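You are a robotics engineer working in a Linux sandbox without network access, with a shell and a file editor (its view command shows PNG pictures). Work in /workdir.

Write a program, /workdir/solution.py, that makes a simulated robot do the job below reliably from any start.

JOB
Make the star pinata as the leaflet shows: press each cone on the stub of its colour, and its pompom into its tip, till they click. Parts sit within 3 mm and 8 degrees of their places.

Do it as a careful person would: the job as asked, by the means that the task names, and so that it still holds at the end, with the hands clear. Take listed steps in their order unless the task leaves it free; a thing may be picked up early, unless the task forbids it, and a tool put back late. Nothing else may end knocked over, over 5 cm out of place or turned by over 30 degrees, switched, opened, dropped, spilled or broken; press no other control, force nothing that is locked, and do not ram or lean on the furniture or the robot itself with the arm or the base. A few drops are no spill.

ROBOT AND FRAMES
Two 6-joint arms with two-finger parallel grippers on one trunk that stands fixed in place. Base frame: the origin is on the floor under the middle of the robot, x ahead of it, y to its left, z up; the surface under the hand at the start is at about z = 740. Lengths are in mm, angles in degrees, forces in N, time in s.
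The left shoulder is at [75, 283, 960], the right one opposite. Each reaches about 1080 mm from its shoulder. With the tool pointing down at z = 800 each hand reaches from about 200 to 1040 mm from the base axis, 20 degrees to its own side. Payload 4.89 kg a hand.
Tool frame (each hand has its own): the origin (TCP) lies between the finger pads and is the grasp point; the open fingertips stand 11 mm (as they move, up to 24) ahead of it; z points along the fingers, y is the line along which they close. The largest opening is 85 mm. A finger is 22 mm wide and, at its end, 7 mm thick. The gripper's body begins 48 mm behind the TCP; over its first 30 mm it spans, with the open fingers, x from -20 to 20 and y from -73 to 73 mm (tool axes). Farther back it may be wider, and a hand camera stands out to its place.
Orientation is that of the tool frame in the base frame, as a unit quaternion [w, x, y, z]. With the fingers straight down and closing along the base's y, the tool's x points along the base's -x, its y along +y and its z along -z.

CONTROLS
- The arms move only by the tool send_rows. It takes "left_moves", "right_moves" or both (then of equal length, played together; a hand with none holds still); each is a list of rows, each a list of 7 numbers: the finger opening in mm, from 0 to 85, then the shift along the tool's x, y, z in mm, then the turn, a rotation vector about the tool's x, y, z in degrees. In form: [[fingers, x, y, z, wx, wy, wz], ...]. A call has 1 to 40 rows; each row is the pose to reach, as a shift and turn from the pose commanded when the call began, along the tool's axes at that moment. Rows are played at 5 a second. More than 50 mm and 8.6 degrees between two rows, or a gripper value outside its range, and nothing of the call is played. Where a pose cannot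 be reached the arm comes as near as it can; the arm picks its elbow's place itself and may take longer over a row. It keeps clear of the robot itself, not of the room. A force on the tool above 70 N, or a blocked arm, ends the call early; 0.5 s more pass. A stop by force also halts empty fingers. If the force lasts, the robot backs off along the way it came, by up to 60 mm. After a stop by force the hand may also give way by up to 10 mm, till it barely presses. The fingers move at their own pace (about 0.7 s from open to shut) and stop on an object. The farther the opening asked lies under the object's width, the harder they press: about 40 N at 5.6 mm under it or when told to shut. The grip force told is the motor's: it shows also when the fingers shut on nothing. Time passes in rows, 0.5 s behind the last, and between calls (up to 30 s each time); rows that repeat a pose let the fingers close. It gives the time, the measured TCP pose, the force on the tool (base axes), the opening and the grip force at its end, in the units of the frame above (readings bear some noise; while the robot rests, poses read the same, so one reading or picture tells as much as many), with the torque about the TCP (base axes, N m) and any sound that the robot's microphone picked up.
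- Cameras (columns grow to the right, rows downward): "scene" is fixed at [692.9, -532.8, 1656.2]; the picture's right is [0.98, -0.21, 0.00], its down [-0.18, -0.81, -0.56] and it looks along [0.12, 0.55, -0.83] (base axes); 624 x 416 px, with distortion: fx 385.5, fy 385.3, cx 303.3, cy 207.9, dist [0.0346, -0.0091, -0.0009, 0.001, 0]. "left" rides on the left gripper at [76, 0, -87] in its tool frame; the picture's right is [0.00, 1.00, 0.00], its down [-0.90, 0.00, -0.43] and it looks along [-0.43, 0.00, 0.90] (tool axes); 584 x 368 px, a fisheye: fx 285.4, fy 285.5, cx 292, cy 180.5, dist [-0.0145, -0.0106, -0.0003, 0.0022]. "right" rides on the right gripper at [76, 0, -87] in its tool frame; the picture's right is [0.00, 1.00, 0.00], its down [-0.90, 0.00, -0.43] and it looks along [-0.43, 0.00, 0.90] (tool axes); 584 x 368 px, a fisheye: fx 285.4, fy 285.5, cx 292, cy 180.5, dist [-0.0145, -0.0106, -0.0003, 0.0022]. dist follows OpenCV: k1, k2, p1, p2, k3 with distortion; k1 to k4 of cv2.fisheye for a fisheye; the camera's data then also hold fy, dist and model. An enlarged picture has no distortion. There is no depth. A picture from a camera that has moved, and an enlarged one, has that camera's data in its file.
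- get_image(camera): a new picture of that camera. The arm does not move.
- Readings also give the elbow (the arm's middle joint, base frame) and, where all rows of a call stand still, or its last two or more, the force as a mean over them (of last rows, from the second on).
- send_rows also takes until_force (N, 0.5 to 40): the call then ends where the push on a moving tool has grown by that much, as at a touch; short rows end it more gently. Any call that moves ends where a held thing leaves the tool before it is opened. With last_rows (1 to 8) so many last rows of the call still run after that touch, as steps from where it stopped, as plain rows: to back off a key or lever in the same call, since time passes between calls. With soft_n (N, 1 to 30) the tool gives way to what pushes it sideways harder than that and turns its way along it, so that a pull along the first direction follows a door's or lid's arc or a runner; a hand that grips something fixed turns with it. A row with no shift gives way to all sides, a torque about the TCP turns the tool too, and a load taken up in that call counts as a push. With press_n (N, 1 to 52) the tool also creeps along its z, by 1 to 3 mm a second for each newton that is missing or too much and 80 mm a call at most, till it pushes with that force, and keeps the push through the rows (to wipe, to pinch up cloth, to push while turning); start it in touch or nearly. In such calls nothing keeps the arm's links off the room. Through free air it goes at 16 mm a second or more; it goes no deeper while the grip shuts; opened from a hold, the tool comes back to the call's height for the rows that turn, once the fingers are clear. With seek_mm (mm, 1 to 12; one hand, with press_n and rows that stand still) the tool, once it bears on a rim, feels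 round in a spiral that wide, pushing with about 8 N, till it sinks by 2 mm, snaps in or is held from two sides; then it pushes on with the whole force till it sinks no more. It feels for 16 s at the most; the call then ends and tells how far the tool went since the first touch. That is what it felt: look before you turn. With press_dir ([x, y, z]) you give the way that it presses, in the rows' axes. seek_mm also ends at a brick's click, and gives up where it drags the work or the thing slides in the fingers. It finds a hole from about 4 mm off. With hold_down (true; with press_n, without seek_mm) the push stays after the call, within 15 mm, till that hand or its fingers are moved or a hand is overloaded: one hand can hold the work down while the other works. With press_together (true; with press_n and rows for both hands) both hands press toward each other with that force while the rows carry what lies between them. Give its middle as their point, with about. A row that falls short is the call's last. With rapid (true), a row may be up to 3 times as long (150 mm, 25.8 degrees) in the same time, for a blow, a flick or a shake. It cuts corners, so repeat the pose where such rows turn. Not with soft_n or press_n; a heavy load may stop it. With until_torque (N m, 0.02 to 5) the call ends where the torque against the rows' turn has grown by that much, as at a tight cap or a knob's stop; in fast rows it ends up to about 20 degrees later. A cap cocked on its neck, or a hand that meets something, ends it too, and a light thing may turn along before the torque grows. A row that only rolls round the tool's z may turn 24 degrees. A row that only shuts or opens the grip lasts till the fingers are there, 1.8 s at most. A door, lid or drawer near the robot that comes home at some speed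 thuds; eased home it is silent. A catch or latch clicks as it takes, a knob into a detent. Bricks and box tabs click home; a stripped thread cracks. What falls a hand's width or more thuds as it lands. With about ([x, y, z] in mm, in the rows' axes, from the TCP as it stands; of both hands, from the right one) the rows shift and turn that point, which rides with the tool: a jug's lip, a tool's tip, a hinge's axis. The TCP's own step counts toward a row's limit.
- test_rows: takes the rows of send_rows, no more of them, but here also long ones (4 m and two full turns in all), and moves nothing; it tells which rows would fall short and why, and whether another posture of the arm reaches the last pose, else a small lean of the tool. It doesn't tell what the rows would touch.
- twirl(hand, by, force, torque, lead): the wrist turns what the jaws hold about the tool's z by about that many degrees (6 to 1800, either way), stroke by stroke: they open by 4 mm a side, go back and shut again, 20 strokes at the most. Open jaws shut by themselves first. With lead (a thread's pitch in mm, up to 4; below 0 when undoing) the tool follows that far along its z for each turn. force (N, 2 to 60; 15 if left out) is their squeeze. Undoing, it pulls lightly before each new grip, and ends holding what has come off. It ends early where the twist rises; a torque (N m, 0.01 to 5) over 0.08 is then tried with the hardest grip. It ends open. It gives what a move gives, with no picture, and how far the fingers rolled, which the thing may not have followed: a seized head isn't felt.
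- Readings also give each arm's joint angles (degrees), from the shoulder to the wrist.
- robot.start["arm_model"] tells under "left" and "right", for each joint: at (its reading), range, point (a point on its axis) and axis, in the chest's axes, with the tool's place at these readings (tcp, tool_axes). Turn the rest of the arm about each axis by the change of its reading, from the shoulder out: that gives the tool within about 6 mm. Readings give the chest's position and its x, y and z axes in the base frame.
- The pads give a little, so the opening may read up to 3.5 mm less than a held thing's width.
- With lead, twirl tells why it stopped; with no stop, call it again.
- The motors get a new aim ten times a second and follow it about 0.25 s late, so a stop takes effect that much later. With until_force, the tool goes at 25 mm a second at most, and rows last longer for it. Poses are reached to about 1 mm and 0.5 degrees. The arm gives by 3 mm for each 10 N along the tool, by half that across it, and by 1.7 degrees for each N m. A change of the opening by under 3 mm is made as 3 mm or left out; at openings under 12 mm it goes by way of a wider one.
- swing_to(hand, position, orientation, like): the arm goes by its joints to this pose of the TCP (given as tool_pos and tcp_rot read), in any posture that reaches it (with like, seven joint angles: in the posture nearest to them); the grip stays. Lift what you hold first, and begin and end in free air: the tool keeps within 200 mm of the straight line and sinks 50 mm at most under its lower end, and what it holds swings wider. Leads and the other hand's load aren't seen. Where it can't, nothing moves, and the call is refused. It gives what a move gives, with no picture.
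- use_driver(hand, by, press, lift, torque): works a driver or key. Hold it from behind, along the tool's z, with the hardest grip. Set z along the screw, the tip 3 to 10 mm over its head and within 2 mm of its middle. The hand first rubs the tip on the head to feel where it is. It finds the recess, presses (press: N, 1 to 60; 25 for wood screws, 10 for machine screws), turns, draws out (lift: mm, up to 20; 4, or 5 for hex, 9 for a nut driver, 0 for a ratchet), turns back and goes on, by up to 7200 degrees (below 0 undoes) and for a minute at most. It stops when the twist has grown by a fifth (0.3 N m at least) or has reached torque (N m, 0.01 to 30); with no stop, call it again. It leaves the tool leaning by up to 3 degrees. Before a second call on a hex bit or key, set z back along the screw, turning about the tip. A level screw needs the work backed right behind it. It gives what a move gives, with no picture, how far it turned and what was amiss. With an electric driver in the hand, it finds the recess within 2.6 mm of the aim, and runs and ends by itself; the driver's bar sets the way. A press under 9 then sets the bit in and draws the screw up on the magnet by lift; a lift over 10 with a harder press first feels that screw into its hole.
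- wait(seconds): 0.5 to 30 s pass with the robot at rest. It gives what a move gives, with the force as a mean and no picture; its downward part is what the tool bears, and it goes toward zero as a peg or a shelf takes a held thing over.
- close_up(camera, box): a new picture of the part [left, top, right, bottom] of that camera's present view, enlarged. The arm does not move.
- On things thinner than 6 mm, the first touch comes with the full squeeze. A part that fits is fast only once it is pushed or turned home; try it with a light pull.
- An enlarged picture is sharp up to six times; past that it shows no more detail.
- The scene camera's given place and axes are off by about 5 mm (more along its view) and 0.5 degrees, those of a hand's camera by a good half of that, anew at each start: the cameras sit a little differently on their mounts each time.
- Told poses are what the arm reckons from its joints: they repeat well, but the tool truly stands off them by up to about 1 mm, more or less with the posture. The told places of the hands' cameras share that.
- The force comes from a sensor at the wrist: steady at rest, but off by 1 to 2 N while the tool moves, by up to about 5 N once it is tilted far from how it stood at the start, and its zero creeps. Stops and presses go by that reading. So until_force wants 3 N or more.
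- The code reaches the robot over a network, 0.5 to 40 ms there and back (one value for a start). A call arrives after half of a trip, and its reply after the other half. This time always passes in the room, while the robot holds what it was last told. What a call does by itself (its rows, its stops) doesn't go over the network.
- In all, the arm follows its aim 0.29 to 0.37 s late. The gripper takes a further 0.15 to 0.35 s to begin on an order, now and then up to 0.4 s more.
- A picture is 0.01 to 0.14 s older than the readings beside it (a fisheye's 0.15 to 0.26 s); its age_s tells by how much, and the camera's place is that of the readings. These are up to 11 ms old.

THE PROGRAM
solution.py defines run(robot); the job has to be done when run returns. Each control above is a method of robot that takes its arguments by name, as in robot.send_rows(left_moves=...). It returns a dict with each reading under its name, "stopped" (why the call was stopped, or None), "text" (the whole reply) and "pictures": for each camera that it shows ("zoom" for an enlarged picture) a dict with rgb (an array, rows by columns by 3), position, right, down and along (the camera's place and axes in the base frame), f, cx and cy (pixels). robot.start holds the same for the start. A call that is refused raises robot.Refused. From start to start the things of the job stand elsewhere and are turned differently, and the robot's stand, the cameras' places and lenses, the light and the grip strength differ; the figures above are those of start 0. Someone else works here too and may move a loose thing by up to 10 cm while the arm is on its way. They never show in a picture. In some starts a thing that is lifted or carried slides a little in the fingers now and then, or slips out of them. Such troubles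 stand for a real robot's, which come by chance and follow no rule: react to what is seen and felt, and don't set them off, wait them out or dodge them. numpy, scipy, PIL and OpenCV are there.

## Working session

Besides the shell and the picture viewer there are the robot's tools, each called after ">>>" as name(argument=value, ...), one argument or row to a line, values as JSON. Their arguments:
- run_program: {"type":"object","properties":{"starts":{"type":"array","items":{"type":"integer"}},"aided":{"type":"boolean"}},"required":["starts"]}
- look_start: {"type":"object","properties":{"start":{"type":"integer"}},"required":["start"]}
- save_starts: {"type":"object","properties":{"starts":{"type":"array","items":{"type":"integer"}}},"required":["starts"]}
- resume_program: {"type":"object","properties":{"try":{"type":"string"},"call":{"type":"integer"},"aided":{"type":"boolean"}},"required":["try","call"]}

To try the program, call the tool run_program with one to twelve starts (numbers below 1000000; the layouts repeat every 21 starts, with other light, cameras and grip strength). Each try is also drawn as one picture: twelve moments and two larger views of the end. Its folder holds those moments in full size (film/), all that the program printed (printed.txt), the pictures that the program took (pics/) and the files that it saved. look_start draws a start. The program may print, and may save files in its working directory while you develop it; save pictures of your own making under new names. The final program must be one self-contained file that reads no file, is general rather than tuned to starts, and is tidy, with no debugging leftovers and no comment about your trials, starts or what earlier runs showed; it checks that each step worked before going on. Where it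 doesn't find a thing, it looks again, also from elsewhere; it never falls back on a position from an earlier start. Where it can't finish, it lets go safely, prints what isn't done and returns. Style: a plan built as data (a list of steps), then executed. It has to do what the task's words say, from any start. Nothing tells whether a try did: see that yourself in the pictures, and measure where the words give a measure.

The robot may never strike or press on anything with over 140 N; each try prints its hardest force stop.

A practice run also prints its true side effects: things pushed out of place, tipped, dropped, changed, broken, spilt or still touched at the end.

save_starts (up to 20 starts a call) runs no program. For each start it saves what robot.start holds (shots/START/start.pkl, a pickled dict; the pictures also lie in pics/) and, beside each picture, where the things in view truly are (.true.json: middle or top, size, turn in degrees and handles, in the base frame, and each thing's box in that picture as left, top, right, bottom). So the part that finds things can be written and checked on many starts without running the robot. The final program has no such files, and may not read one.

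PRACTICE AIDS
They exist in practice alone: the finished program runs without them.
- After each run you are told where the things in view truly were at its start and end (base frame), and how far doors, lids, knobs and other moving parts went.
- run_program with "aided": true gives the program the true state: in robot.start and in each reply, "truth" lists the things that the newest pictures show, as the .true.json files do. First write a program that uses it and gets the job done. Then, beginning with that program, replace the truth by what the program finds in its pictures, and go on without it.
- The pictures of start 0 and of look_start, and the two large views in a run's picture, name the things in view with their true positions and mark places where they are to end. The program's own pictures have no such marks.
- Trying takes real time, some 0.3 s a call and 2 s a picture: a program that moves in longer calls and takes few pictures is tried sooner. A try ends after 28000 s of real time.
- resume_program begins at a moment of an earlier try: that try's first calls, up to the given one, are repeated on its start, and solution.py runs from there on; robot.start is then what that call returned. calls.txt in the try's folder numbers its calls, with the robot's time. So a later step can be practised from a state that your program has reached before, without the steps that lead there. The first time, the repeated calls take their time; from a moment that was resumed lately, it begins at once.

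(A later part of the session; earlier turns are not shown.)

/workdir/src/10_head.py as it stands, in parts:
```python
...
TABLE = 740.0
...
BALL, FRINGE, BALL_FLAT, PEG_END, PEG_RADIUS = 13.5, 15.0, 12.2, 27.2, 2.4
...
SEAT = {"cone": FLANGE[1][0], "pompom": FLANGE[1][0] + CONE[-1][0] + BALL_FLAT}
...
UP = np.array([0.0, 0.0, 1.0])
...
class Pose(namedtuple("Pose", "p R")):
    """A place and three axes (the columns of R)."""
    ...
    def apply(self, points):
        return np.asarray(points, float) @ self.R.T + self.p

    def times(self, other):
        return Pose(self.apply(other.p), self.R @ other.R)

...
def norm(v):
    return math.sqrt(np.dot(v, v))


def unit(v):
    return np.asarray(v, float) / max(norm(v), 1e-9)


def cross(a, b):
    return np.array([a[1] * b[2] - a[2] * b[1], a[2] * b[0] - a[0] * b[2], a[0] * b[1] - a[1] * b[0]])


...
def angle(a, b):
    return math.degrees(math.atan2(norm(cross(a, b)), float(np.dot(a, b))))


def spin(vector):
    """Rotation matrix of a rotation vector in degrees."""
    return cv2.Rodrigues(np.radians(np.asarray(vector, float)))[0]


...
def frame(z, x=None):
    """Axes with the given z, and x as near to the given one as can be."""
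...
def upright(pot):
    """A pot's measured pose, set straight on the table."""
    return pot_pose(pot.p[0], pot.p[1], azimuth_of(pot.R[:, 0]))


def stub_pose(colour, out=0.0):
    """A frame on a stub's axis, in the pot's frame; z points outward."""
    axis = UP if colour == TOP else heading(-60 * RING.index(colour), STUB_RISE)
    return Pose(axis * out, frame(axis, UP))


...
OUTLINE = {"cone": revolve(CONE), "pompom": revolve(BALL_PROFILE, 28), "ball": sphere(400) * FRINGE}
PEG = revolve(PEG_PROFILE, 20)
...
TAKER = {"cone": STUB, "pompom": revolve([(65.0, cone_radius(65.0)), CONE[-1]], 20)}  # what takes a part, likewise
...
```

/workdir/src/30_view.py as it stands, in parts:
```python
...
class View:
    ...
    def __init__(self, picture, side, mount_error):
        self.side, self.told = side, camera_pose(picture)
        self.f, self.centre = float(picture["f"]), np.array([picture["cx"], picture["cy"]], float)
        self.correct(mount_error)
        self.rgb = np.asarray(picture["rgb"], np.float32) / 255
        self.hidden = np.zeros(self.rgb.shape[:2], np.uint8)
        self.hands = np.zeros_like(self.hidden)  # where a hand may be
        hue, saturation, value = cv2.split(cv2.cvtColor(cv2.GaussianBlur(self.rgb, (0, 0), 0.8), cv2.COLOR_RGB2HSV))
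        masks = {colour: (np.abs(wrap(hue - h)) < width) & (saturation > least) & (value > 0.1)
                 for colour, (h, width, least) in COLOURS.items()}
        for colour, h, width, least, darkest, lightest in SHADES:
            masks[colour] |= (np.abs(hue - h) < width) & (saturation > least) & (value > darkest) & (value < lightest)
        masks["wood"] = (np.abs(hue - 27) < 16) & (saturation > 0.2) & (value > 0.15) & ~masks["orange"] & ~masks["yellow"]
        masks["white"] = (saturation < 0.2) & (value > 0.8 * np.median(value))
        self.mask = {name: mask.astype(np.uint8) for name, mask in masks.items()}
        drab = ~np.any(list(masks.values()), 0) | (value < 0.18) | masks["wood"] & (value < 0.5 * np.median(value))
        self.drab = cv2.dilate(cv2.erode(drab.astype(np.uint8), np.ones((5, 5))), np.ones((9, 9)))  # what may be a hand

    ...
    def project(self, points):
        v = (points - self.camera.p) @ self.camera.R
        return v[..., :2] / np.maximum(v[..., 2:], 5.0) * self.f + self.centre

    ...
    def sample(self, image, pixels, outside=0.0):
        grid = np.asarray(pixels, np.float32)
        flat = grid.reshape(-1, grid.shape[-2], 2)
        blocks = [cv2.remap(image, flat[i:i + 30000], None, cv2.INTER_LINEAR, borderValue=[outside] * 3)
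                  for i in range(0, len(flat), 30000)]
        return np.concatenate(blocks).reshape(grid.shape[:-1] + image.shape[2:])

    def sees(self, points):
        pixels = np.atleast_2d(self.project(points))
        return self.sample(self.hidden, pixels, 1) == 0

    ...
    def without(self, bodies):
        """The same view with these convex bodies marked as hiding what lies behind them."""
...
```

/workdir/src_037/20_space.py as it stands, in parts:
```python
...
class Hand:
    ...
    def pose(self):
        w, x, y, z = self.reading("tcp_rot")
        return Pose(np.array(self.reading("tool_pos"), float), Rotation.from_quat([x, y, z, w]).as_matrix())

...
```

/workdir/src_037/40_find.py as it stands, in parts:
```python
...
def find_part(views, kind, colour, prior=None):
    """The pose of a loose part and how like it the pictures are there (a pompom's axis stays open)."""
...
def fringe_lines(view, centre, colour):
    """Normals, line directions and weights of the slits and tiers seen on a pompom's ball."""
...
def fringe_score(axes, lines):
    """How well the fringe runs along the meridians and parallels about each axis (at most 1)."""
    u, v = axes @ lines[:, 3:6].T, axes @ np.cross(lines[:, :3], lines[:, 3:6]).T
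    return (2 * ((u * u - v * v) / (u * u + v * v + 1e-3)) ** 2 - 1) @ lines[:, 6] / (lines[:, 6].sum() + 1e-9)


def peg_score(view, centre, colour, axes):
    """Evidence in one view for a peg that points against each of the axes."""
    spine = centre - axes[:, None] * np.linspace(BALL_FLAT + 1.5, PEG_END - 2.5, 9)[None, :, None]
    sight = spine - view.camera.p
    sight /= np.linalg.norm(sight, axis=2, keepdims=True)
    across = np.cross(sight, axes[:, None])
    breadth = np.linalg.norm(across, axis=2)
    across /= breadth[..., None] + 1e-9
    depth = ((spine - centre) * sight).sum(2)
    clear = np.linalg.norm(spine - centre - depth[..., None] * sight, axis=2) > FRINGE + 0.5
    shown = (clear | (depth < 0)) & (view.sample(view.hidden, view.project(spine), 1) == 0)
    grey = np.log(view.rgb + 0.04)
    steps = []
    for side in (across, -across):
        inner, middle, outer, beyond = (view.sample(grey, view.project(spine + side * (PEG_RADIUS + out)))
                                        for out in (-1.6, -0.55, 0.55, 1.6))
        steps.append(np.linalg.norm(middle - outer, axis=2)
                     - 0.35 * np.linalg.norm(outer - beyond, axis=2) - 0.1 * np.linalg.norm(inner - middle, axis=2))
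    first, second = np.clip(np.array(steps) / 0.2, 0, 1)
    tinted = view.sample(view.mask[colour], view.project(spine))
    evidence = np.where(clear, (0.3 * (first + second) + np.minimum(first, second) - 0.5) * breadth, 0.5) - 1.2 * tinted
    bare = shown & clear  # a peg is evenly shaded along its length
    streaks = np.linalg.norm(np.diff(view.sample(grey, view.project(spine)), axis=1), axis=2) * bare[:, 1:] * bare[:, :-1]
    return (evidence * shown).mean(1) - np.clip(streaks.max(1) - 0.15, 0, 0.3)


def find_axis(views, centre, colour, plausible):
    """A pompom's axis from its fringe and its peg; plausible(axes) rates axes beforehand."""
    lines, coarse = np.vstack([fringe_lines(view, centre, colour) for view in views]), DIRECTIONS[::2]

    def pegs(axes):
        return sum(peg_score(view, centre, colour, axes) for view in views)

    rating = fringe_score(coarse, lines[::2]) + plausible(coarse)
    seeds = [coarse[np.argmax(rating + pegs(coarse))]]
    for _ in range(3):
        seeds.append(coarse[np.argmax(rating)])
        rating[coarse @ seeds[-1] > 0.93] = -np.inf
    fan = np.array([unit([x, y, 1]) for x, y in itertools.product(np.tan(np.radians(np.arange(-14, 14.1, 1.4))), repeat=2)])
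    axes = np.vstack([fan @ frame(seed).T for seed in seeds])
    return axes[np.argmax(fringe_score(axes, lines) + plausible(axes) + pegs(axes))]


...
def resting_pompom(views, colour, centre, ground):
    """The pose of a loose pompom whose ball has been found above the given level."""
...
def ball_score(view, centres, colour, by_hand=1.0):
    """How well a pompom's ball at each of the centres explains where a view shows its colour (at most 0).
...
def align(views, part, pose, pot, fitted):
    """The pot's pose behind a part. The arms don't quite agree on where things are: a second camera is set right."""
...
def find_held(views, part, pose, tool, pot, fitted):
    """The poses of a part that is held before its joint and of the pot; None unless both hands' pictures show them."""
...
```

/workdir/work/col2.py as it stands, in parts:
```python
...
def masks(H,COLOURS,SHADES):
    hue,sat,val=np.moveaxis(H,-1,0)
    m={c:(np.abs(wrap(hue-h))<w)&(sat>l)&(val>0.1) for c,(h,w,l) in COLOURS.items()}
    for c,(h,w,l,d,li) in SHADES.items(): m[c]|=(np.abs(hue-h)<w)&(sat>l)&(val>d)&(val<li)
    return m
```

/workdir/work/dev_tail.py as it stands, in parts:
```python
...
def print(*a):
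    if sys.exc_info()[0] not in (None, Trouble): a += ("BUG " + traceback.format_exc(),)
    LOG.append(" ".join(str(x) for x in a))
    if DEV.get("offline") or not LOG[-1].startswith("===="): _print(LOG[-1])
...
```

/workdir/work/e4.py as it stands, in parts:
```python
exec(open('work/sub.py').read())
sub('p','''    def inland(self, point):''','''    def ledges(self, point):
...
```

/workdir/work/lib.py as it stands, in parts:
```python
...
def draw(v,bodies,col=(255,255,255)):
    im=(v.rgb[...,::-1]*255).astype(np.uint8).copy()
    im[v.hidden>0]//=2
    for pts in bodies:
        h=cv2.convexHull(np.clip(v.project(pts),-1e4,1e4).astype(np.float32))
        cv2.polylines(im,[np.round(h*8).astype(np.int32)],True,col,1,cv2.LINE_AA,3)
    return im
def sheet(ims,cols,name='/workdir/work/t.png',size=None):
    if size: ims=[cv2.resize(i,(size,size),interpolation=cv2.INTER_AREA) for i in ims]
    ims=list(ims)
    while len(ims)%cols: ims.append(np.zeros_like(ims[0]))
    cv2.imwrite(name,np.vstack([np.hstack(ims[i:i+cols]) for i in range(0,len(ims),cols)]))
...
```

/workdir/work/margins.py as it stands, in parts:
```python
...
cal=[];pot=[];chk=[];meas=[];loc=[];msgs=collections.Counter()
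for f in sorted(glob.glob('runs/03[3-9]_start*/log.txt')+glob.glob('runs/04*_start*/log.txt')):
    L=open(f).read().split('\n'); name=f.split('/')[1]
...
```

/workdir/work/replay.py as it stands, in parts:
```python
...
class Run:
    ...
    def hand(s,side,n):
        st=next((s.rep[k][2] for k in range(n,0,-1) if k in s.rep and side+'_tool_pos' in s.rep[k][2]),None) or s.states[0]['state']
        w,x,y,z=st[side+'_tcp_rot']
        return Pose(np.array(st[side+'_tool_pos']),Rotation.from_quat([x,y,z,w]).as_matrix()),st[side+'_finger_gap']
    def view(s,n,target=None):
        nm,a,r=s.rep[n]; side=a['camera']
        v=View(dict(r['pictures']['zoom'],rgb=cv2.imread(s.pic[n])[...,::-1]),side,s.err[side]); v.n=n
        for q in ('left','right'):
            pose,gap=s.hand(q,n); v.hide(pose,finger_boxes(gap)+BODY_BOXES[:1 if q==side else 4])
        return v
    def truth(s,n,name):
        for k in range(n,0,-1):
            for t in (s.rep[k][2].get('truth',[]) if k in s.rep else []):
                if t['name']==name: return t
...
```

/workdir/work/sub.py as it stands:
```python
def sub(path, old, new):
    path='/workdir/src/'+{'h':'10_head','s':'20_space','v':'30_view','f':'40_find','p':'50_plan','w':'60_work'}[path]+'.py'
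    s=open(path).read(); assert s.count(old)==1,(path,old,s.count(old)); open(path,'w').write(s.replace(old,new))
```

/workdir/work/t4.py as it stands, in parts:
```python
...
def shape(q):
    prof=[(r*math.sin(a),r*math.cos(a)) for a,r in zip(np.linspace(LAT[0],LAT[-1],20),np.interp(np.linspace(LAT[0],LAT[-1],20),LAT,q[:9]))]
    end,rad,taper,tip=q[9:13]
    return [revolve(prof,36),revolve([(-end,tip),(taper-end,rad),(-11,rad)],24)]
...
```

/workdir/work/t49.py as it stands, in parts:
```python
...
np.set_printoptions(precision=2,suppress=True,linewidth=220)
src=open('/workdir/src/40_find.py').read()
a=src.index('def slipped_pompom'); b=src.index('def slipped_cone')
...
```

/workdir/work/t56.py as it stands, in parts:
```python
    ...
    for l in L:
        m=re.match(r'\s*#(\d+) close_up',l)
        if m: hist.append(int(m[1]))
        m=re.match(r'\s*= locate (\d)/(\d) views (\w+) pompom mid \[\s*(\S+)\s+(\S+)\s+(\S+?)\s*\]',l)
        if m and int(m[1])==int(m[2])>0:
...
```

View /workdir/work/t.png

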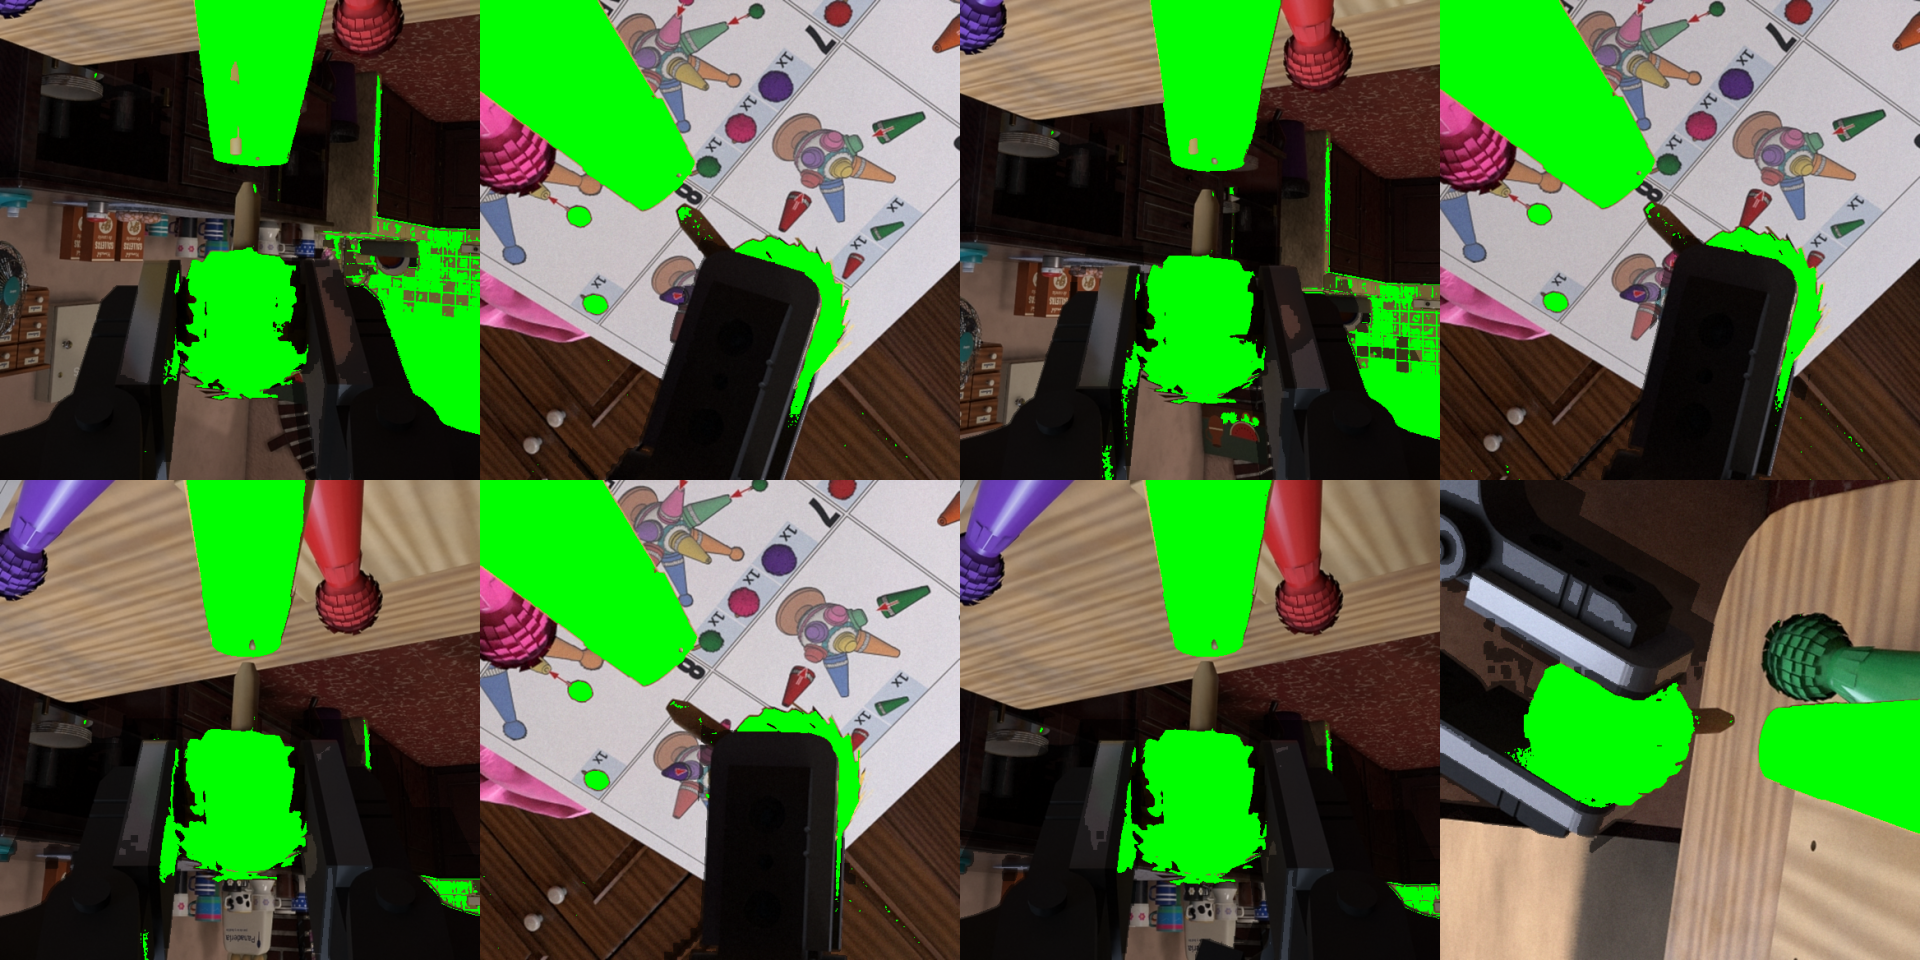

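```bash
cd /workdir && cat > work/t64.py <<'EOF'
exec(open('/workdir/work/replay.py').read())
ims=[]
for a in sys.argv[1:]:
    name,n=a.split(':'); R=Run(name); n=int(n)
    note=[x for k,m,x in R.notes if k=='measure' and m==n][0]
    views=[R.view(n),R.view(n+1)]
    part,load=note['load']; tool=R.hand(views[0].side,n)[0]; pose=tool.times(load); colour=part[1]
    pot, taker = align(views, part, pose, upright(note['pot']), note['fitted']), stub_pose(colour, SEAT["cone"]).apply(TAKER['pompom'])
    apart = [view.without([pot.apply(taker)]) for view in views]
    own,other=apart
    def plausible(axes): return 0.5 * (axes @ pose.z - 1) - 2.0 * (axes @ pose.z < 0.3)
    sight, steps = frame(pose.p - own.camera.p), np.arange(-9, 9.1, 0.5)
    offsets = np.array(list(itertools.product(steps, steps, [0])))
    centres = pose.p + offsets @ sight.T
    score = ball_score(own, centres, colour) - (offsets ** 2).sum(1) / 2000 - ((centres - tool.p) @ tool.R[:, 1] / 5) ** 2
    centre = centres[score > score.max() - 0.03].mean(0)
    centres = centre + np.outer(steps, unit(centre - own.camera.p))
    rating = 2 * ball_score(other, centres, colour, 0.3) - (steps / 14) ** 2
    axis = find_axis([own], centre, colour, plausible)
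    axes = np.array([spin(unit(cross(sight[:, 2], axis)) * turn) @ axis for turn in range(-30, 31, 2)])
    lines = np.vstack([fringe_lines(view, centres[np.argmax(rating)], colour) for view in apart])
    pg=np.array([peg_score(other, each, colour, axes) for each in centres])
    sc = rating[:, None] + pg+ fringe_score(axes, lines) + plausible(axes) + peg_score(own, centre, colour, axes)
    i, j = np.unravel_index(np.argmax(sc), sc.shape)
    print(a,'truth',R.truth(n+1,colour+' pompom')['tilt'],'best',steps[i],j)
    print(' tilt  ',np.array([angle(x,UP) for x in axes]).round(0)[4:-4])
    print(' peg   ',pg[i][4:-4]); print(' pegmax',pg.max(0)[4:-4]); print(' fringe',fringe_score(axes,lines)[4:-4]); print(' own   ',peg_score(own, centre, colour, axes)[4:-4]); print(' rating',rating[::2])
    p=Pose(centres[i],frame(axes[j]))
    for v in apart:
        im=draw(v,[p.apply(OUTLINE['pompom']),p.apply(PEG)]); im[v.hidden>0]=(255,0,0); ims.append(im)
sheet(ims,4,size=480)
EOF
python work/t64.py 037_start65:689 037_start65:695 037_start68:566 037_start68:670
```

```text
037_start65:689 truth 3 best -0.5 17
 tilt   [16. 14. 12. 10.  8.  6.  4.  2.  1.  2.  4.  6.  8. 10. 12. 14. 16. 18. 20. 22. 24. 26. 28.]
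 peg    [ 0.03 -0.    0.03  0.04 -0.37 -0.28 -0.24  0.41 -0.41 -0.61 -0.46 -0.22 -0.19  0.42  0.09 -0.49 -0.61 -0.52 -0.28 -0.55 -0.32 -0.31 -0.52]
 pegmax [ 0.2   0.19  0.38  0.36  0.48  0.49  0.62  0.61  0.49  0.54  0.41  0.43  0.27  0.42  0.26  0.25  0.23  0.23  0.11  0.03 -0.08 -0.01  0.  ]
 fringe [0.23 0.26 0.28 0.3  0.31 0.33 0.34 0.36 0.37 0.38 0.38 0.39 0.4  0.4  0.4  0.4  0.4  0.4  0.39 0.39 0.38 0.37 0.36]
 own    [0.66 0.81 0.82 0.73 0.68 0.69 0.69 0.69 0.69 0.75 0.85 0.85 0.84 0.82 0.65 0.68 0.58 0.47 0.64 0.62 0.41 0.52 0.48]
 rating [-1.5  -1.63 -1.28 -1.14 -0.68 -0.59 -0.33 -0.18 -0.23 -0.38 -0.95 -1.25 -1.73 -2.38 -2.63 -2.92 -3.27 -3.52 -3.74]
037_start65:695 truth 2 best 1.5 15
 tilt   [13. 11.  9.  7.  5.  3.  1.  1.  3.  5.  7.  9. 11. 13. 15. 17. 19. 21. 23. 25. 27. 29. 31.]
 peg    [ 0.02 -0.27 -0.47 -0.3  -0.27  0.12  0.22 -0.27 -0.43 -0.32 -0.05  0.13 -0.15 -0.21 -0.45 -0.55 -0.54 -0.49 -0.59 -0.52 -0.13 -0.12 -0.1 ]
 pegmax [ 0.34  0.52  0.58  0.46  0.47  0.55  0.49  0.36  0.36  0.27  0.34  0.32  0.36  0.16  0.24  0.15  0.19  0.03  0.08 -0.    0.14  0.2   0.04]
 fringe [0.3  0.32 0.34 0.36 0.38 0.39 0.4  0.41 0.41 0.42 0.42 0.43 0.43 0.43 0.43 0.42 0.42 0.41 0.4  0.39 0.38 0.38 0.37]
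 own    [0.09 0.18 0.37 0.52 0.56 0.49 0.57 0.7  0.57 0.6  0.68 0.82 0.81 0.81 0.68 0.67 0.66 0.65 0.64 0.52 0.51 0.5  0.49]
 rating [-1.16 -1.1  -1.12 -1.29 -1.2  -1.13 -1.08 -0.96 -0.54 -0.49 -0.11 -0.15 -0.23 -0.62 -1.02 -1.63 -1.99 -2.65 -3.07]
037_start68:566 truth 2 best 3.5 14
 tilt   [17. 15. 13. 11.  9.  7.  5.  3.  2.  2.  3.  5.  7.  9. 11. 13. 15. 17. 19. 21. 23. 25. 27.]
 peg    [-0.75 -0.81 -0.2  -0.04 -0.67 -0.55 -0.48 -0.51 -0.55 -0.16  0.41 -0.15 -0.57 -0.58 -0.56 -0.06  0.08  0.09 -0.23 -0.63 -0.65 -0.35 -0.16]
 pegmax [ 0.07  0.11  0.19  0.17  0.12  0.14  0.27  0.23  0.27  0.24  0.41  0.25  0.2   0.19 -0.03  0.06  0.25  0.27  0.33  0.22  0.06 -0.11 -0.08]
 fringe [0.13 0.16 0.2  0.22 0.24 0.26 0.28 0.3  0.32 0.34 0.35 0.36 0.36 0.36 0.35 0.35 0.34 0.33 0.32 0.3  0.29 0.27 0.26]
 own    [-0.04  0.22  0.36  0.41  0.53  0.57  0.54  0.53  0.57  0.59  0.64  0.63  0.55  0.45  0.4   0.39  0.24  0.31  0.35  0.26  0.17  0.32  0.34]
 rating [-2.39 -2.23 -2.08 -1.76 -1.48 -1.19 -0.84 -0.59 -0.58 -0.42 -0.24 -0.33 -0.43 -0.85 -1.28 -1.77 -2.28 -2.61 -3.12]
037_start68:670 truth 1 best 2.5 14
 tilt   [14. 12. 10.  8.  6.  4.  2.  2.  3.  5.  7.  9. 11. 13. 15. 17. 19. 21. 23. 25. 27. 29. 31.]
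 peg    [-0.16 -0.51 -0.61  0.09 -0.45 -0.7  -0.4  -0.63 -0.56 -0.13  0.28  0.05 -0.58 -0.71 -0.71 -0.6  -0.21 -0.18 -0.5  -0.6  -0.64 -0.24 -0.19]
 pegmax [ 0.15  0.15  0.13  0.22  0.09  0.23  0.23  0.24  0.37  0.4   0.38  0.44  0.03  0.1   0.23  0.16  0.1   0.16 -0.13 -0.12 -0.13 -0.1  -0.14]
 fringe [0.23 0.25 0.27 0.29 0.31 0.33 0.33 0.34 0.34 0.34 0.34 0.33 0.32 0.31 0.29 0.28 0.26 0.24 0.23 0.21 0.19 0.17 0.15]
 own    [0.62 0.68 0.57 0.43 0.6  0.71 0.77 0.83 0.83 0.82 0.95 0.89 0.82 0.79 0.67 0.63 0.75 0.64 0.58 0.66 0.69 0.5  0.48]
 rating [-2.35 -2.15 -2.04 -1.78 -1.49 -1.17 -0.93 -0.79 -0.52 -0.26 -0.38 -0.36 -0.42 -0.78 -1.13 -1.62 -1.86 -2.43 -3.13]
```

View /workdir/work/t.png

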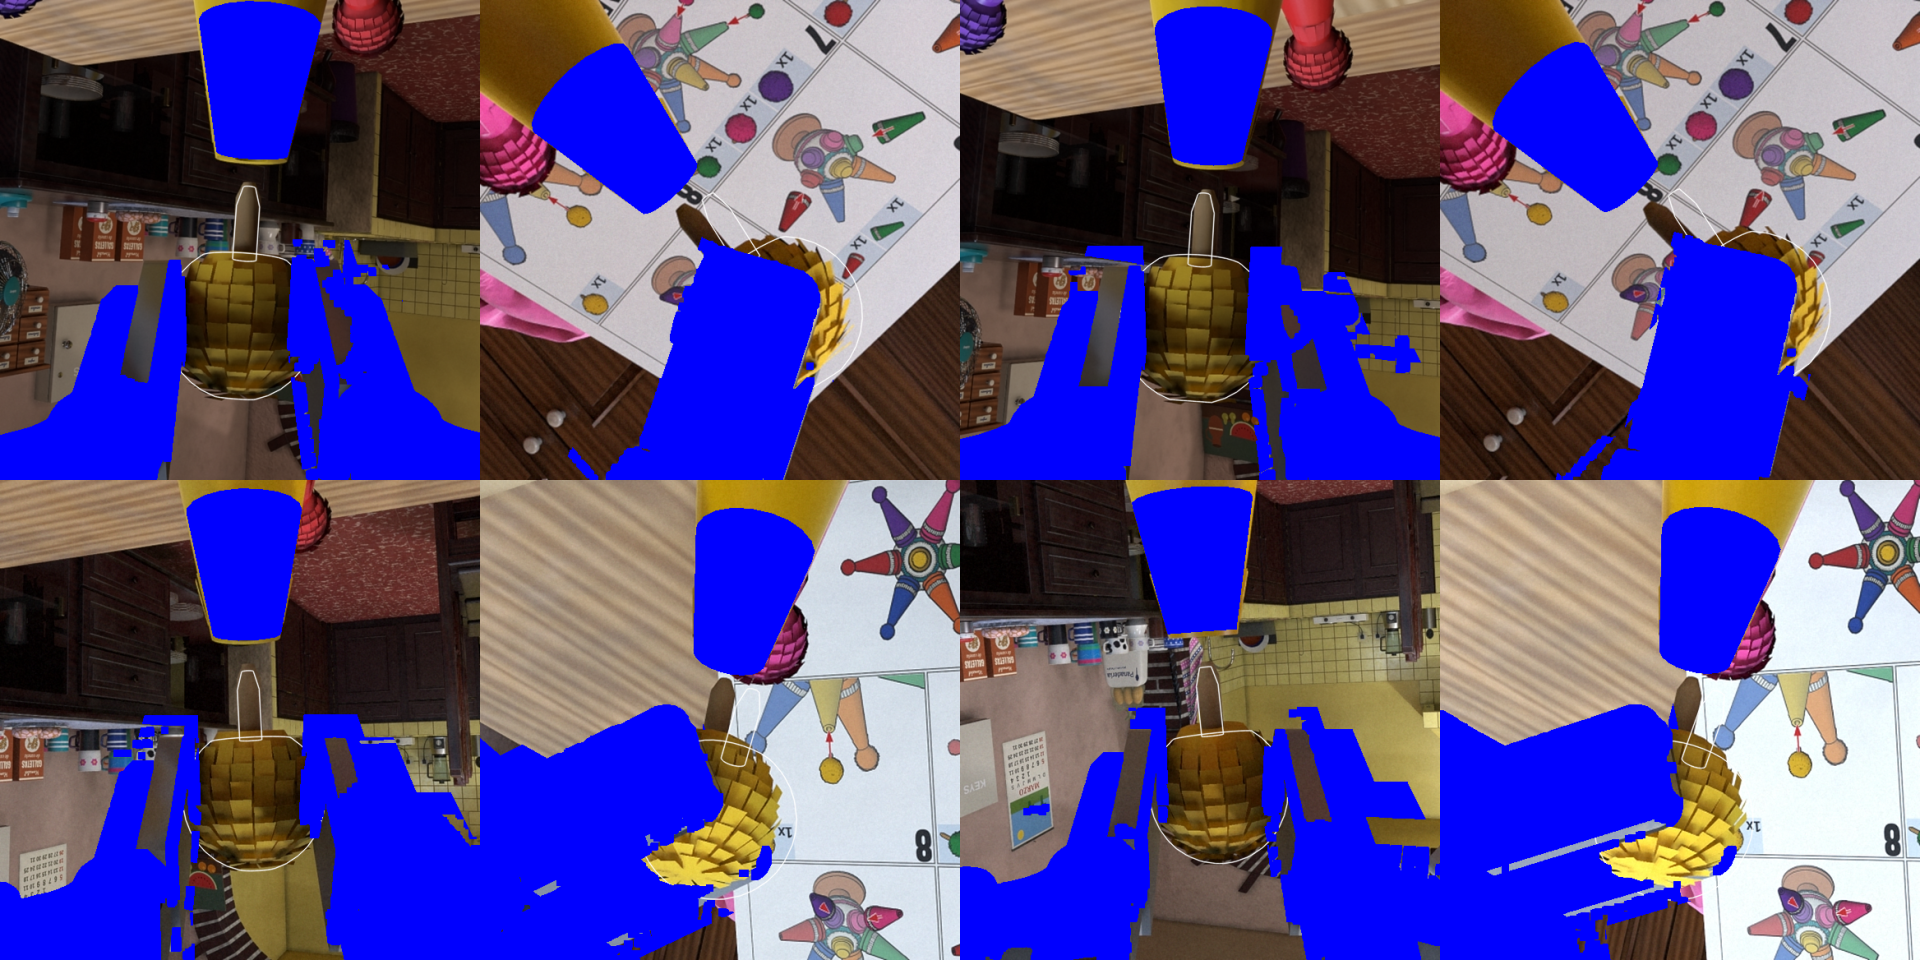

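```bash
cd /workdir && ls runs | sed 's/_start.*//' | sort | uniq -c | tr '\n' ' '; for d in runs/03[0-9]_*; do [ -f $d/notes.pkl ] && echo -n "$(basename $d) "; done; echo; df -h . | tail -1; cat > work/t65.py <<'EOF'
exec(open('/workdir/work/replay.py').read())
out=[]
for name in sys.argv[2:]:
    R=Run(name)
    for k,n,note in R.notes:
        if k!='measure' or note['load'][0][0]!='pompom': continue
        part,load=note['load']; t=R.truth(n+1,part[1]+' pompom')
        if not t or n+1 not in R.pic: continue
        views=[R.view(n),R.view(n+1)]; tool=R.hand(views[0].side,n)[0]
        t0=time.time(); poses=find_held(views,part,tool.times(load),tool,upright(note['pot']),note['fitted'])
        row=dict(name=name,n=n,colour=part[1],tilt=t['tilt'],centre=t['centre'],pose=poses and (poses[0].p,poses[0].z),pot=poses and poses[1].p,hsv=[])
        if poses:
            for v in views:
                spine=poses[0].p-np.outer(np.linspace(BALL_FLAT+4,PEG_END-2.5,7),poses[0].z)
                sight=(spine-v.camera.p); sight/=np.linalg.norm(sight,axis=1,keepdims=True)
                clear=np.linalg.norm(np.cross(spine-poses[0].p,sight),axis=1)>FRINGE+1
                ok=v.sees(spine)&clear
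                hsv=cv2.cvtColor(v.sample(cv2.GaussianBlur(v.rgb,(0,0),.8),v.project(spine)[None]),cv2.COLOR_RGB2HSV)[0]
                row['hsv'].append(np.c_[hsv,v.sample(v.mask['white'],v.project(spine))][ok])
        out.append(row)
pickle.dump(out,open(sys.argv[1],'wb'))
EOF
A=$(ls runs | grep '^037' | head -6); B=$(ls runs | grep '^037' | tail -6); (time python work/t65.py work/hA0.pkl $A) 2>&1 | grep real & python work/t65.py work/hB0.pkl $B; wait
```

```text
      1 002       1 003       1 004       1 005       1 006       1 007       1 008       1 009       1 010       1 011       1 012       1 013       1 014       1 015       1 016       1 017       1 018       1 019       1 020       1 021       1 022       1 023       1 024       1 025       1 026       1 027       1 028       1 029       3 030      12 031      12 032      12 033      12 034      12 035       1 036      12 037 031_start1 031_start10 031_start11 031_start12 031_start2 031_start3 031_start4 031_start5 031_start6 031_start7 031_start8 031_start9 032_start0 032_start1 032_start13 032_start14 032_start15 032_start16 032_start17 032_start18 032_start3 032_start4 032_start6 032_start7 033_start21 033_start23 033_start26 033_start28 033_start29 033_start30 033_start31 033_start32 033_start33 033_start35 033_start38 033_start40 034_start22 034_start24 034_start25 034_start27 034_start34 034_start36 034_start37 034_start39 034_start44 034_start47 034_start59 034_start61 037_start43 037_start45 037_start46 037_start48 037_start49 037_start55 037_start57 037_start58 037_start60 037_start65 037_start68 037_start82 
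/dev/vda        252G  8.2G   74G  10% /
real	2m52.353s
```

```bash
cd /workdir && cat > work/t66.py <<'EOF'
import pickle,sys,numpy as np
np.set_printoptions(precision=2,suppress=True,linewidth=170)
rows=sum([pickle.load(open(f,'rb')) for f in sys.argv[1:]],[])
print(len(rows),'unseen',sum(not r['pose'] for r in rows))
rows=[r for r in rows if r['pose']]
for r in rows:
    p,z=r['pose']; r['et']=np.degrees(np.arccos(z[2]))-r['tilt']; r['ep']=p-6.1*z-r['centre']
et=np.abs([r['et'] for r in rows]); ep=np.array([r['ep'] for r in rows]); ep=np.linalg.norm(ep-np.median(ep,0),axis=1)
print('tilt err pct',np.percentile(et,[50,90,95,99]),'>4:',(et>4).sum(),'>7:',(et>7).sum(),' pos',np.percentile(ep,[50,90,95,99]),'>2.5',(ep>2.5).sum())
for r,a,b in zip(rows,et,ep):
    if a>5 or b>3: print(r['name'],r['n'],r['colour'],'%.1f %.1f'%(r['et'],b),'white',[h[:,3].mean().round(2) if len(h) else None for h in r['hsv']])
for k in (0,1):
    h=np.vstack([r['hsv'][k] for r,a,b in zip(rows,et,ep) if a<3 and b<2]); h[:,0]=(h[:,0]+150)%360-150
    print(k,len(h)); print(np.percentile(h[:,:3],[0.5,2,5,50,95,98,99.5],axis=0).T,'white',h[:,3].mean())
EOF
python work/t66.py work/hA0.pkl work/hB0.pkl
```

```text
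205 unseen 0
tilt err pct [ 1.02  2.49  6.05 12.44] >4: 14 >7: 10  pos [1.16 2.12 2.5  2.93] >2.5 11
037_start46 567 yellow 11.0 2.6 white [None, np.float32(0.0)]
037_start49 407 blue -7.0 0.7 white [None, np.float32(0.0)]
037_start65 689 yellow 12.5 0.7 white [np.float32(0.0), np.float32(1.0)]
037_start65 695 yellow 8.6 1.4 white [np.float32(0.0), np.float32(1.0)]
037_start65 721 yellow 8.0 0.7 white [np.float32(0.0), np.float32(0.0)]
037_start65 724 yellow 10.7 1.8 white [np.float32(0.0), np.float32(0.0)]
037_start68 316 orange -8.3 1.3 white [None, np.float32(0.0)]
037_start68 566 yellow 12.5 3.0 white [np.float32(0.0), np.float32(1.0)]
037_start68 576 yellow 6.1 6.1 white [np.float32(0.0), np.float32(0.17)]
037_start68 612 yellow 10.3 2.5 white [np.float32(0.0), np.float32(0.8)]
037_start68 639 yellow 5.8 1.2 white [np.float32(0.0), np.float32(1.0)]
037_start68 670 yellow 15.8 1.3 white [np.float32(0.0), np.float32(1.0)]
0 873
[[23.98 24.88 26.82 32.01 36.66 37.1  37.89]
 [ 0.25  0.27  0.28  0.37  0.51  0.59  0.65]
 [ 0.25  0.29  0.33  0.5   0.69  0.72  0.78]] white 0.0
1 1057
[[22.43 23.45 24.31 28.21 33.59 35.02 36.58]
 [ 0.32  0.34  0.35  0.47  0.65  0.72  0.78]
 [ 0.2   0.24  0.27  0.43  0.64  0.68  0.72]] white 0.0
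```

```bash
cd /workdir && cat > work/t67.py <<'EOF'
exec(open('/workdir/work/replay.py').read())
import re
old=peg_score
src=open('/workdir/src/40_find.py').read(); src=src[src.index('def peg_score'):src.index('def find_axis')]
def variant(expr):
    g=dict(globals()); exec(src.replace('tinted = view.sample(view.mask[colour], view.project(spine))',expr),g); return g['peg_score']
T='view.sample(view.mask["wood"]|view.mask["orange"]|view.mask["yellow"], view.project(spine))'
V=[old,variant('tinted = view.sample(view.mask[colour], view.project(spine)) | (%s==0)'%T),
   variant('tinted = view.sample(view.mask[colour], view.project(spine)) | (%s==0)&clear'%T)]
for name in sys.argv[1:]:
    R=Run(name); L=open(R.dir+'/log.txt').read().split('\n'); hist=[]
    for l in L:
        m=re.match(r'\s*#(\d+) close_up',l)
        if m: hist.append(int(m[1]))
        m=re.match(r'\s*= locate (\d)/(\d) views (\w+) pompom mid \[\s*(\S+)\s+(\S+)\s+(\S+?)\s*\]',l)
        if m and int(m[1])==int(m[2])>0:
            ns=hist[-int(m[1]):]; col=m[3]; t=R.truth(ns[-1],col+' pompom'); vs=[R.view(n) for n in ns]
            sc,pose=find_part(vs,'pompom',col,prior=Pose(np.array([float(x) for x in m.groups()[3:]]),np.eye(3)))
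            if pose is None or not t: continue
            ground=TABLE+22*(t['centre'][2]>762); out=[]
            for peg_score in V:
                p=resting_pompom(vs,col,pose.p,ground)
                out+=[norm(p.p-6.1*p.z-t['centre']),angle(p.z,UP)-t['tilt']]
            print(name,ns[-1],len(ns),col,t['tilt'],*['%.1f'%x for x in out],flush=True)
EOF
A=$(ls runs | grep -E '^03[47]' | head -12); B=$(ls runs | grep -E '^03[47]' | tail -12); timeout 560 python work/t67.py $A > work/rA.txt & timeout 560 python work/t67.py $B > work/rB.txt; wait; cat > work/t68.py <<'EOF'
import sys,numpy as np
L=[l.split() for f in sys.argv[1:] for l in open(f)]
x=np.array([[float(v) for v in l[5:]] for l in L]); nv=np.array([int(l[2]) for l in L])
for k in range(x.shape[1]//2):
  for s,nm in ((nv==1,'1 view'),(nv>1,'more')):
    e=x[s,2*k]; t=abs(x[s,2*k+1]); print(k,nm,s.sum(),'pos',np.percentile(e,[50,90,97]).round(1),'>3',(e>3).sum(),'>5',(e>5).sum(),'tilt>8',(t>8).sum())
for l,r in zip(L,x):
    if np.ptp(r[::2])>2: print(*l)
EOF
python work/t68.py work/rA.txt work/rB.txt
```

```text
0 1 view 221 pos [1.4 2.3 3.4] >3 10 >5 3 tilt>8 10
0 more 231 pos [1.1 2.  2.4] >3 3 >5 3 tilt>8 18
1 1 view 221 pos [1.3 2.3 3.4] >3 10 >5 3 tilt>8 10
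1 more 231 pos [1.1 2.  2.4] >3 3 >5 3 tilt>8 19
2 1 view 221 pos [1.4 2.3 3.4] >3 10 >5 3 tilt>8 10
2 more 231 pos [1.1 2.  2.4] >3 3 >5 3 tilt>8 18
```

```bash
cd /workdir && python - <<'EOF'
exec(open('work/sub.py').read())
sub('v','''        masks["wood"] = (np.abs(hue - 27) < 16) & (saturation > 0.2) & (value > 0.15) & ~masks["orange"] & ~masks["yellow"]
''','''        masks["tan"] = (np.abs(hue - 27) < 16) & (saturation > 0.2) & (value > 0.15)
        masks["wood"] = masks["tan"] & ~masks["orange"] & ~masks["yellow"]
''')
sub('f','''    tinted = view.sample(view.mask[colour], view.project(spine))
    evidence = np.where(clear, (0.3 * (first + second) + np.minimum(first, second) - 0.5) * breadth, 0.5) - 1.2 * tinted
''','''    unlike = view.sample(view.mask[colour] | 1 - view.mask["tan"], view.project(spine))
    evidence = np.where(clear, (0.3 * (first + second) + np.minimum(first, second) - 0.5) * breadth, 0.5) - 1.2 * unlike
''')
sub('f','''    """Evidence in one view for a peg that points against each of the axes."""''','''    """Evidence in one view for a wooden peg that points against each of the axes."""''')
EOF
A=$(ls runs | grep '^037' | head -6); B=$(ls runs | grep '^037' | tail -6); python work/t65.py work/hA1.pkl $A & python work/t65.py work/hB1.pkl $B; wait; python work/t66.py work/hA1.pkl work/hB1.pkl
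```

```text
205 unseen 0
tilt err pct [0.91 2.25 3.13 8.21] >4: 8 >7: 4  pos [1.16 2.05 2.44 2.82] >2.5 10
037_start46 567 yellow 11.0 2.6 white [None, np.float32(0.0)]
037_start49 407 blue -7.0 0.7 white [None, np.float32(0.0)]
037_start65 672 yellow 11.0 1.2 white [np.float32(0.0), np.float32(0.0)]
037_start68 316 orange -8.3 1.4 white [None, np.float32(0.0)]
037_start68 576 yellow 6.1 6.1 white [np.float32(0.0), np.float32(0.17)]
0 914
[[23.99 24.99 27.21 32.13 36.65 37.12 37.87]
 [ 0.25  0.27  0.28  0.37  0.51  0.57  0.63]
 [ 0.27  0.29  0.33  0.49  0.68  0.72  0.78]] white 0.0
1 1083
[[22.13 23.29 24.28 28.18 33.49 35.07 36.58]
 [ 0.32  0.34  0.35  0.47  0.68  0.75  0.79]
 [ 0.19  0.22  0.26  0.43  0.64  0.68  0.72]] white 0.0
```

```bash
cd /workdir && python work/t64.py 037_start46:567 037_start49:407 037_start65:672 037_start68:316 037_start68:576 | grep truth
```

```text
037_start46:567 truth 1 best 0.5 16
037_start49:407 truth 80 best 3.0 30
037_start65:672 truth 22 best 0.0 15
037_start68:316 truth 64 best -3.0 14
037_start68:576 truth 3 best 7.0 13
```

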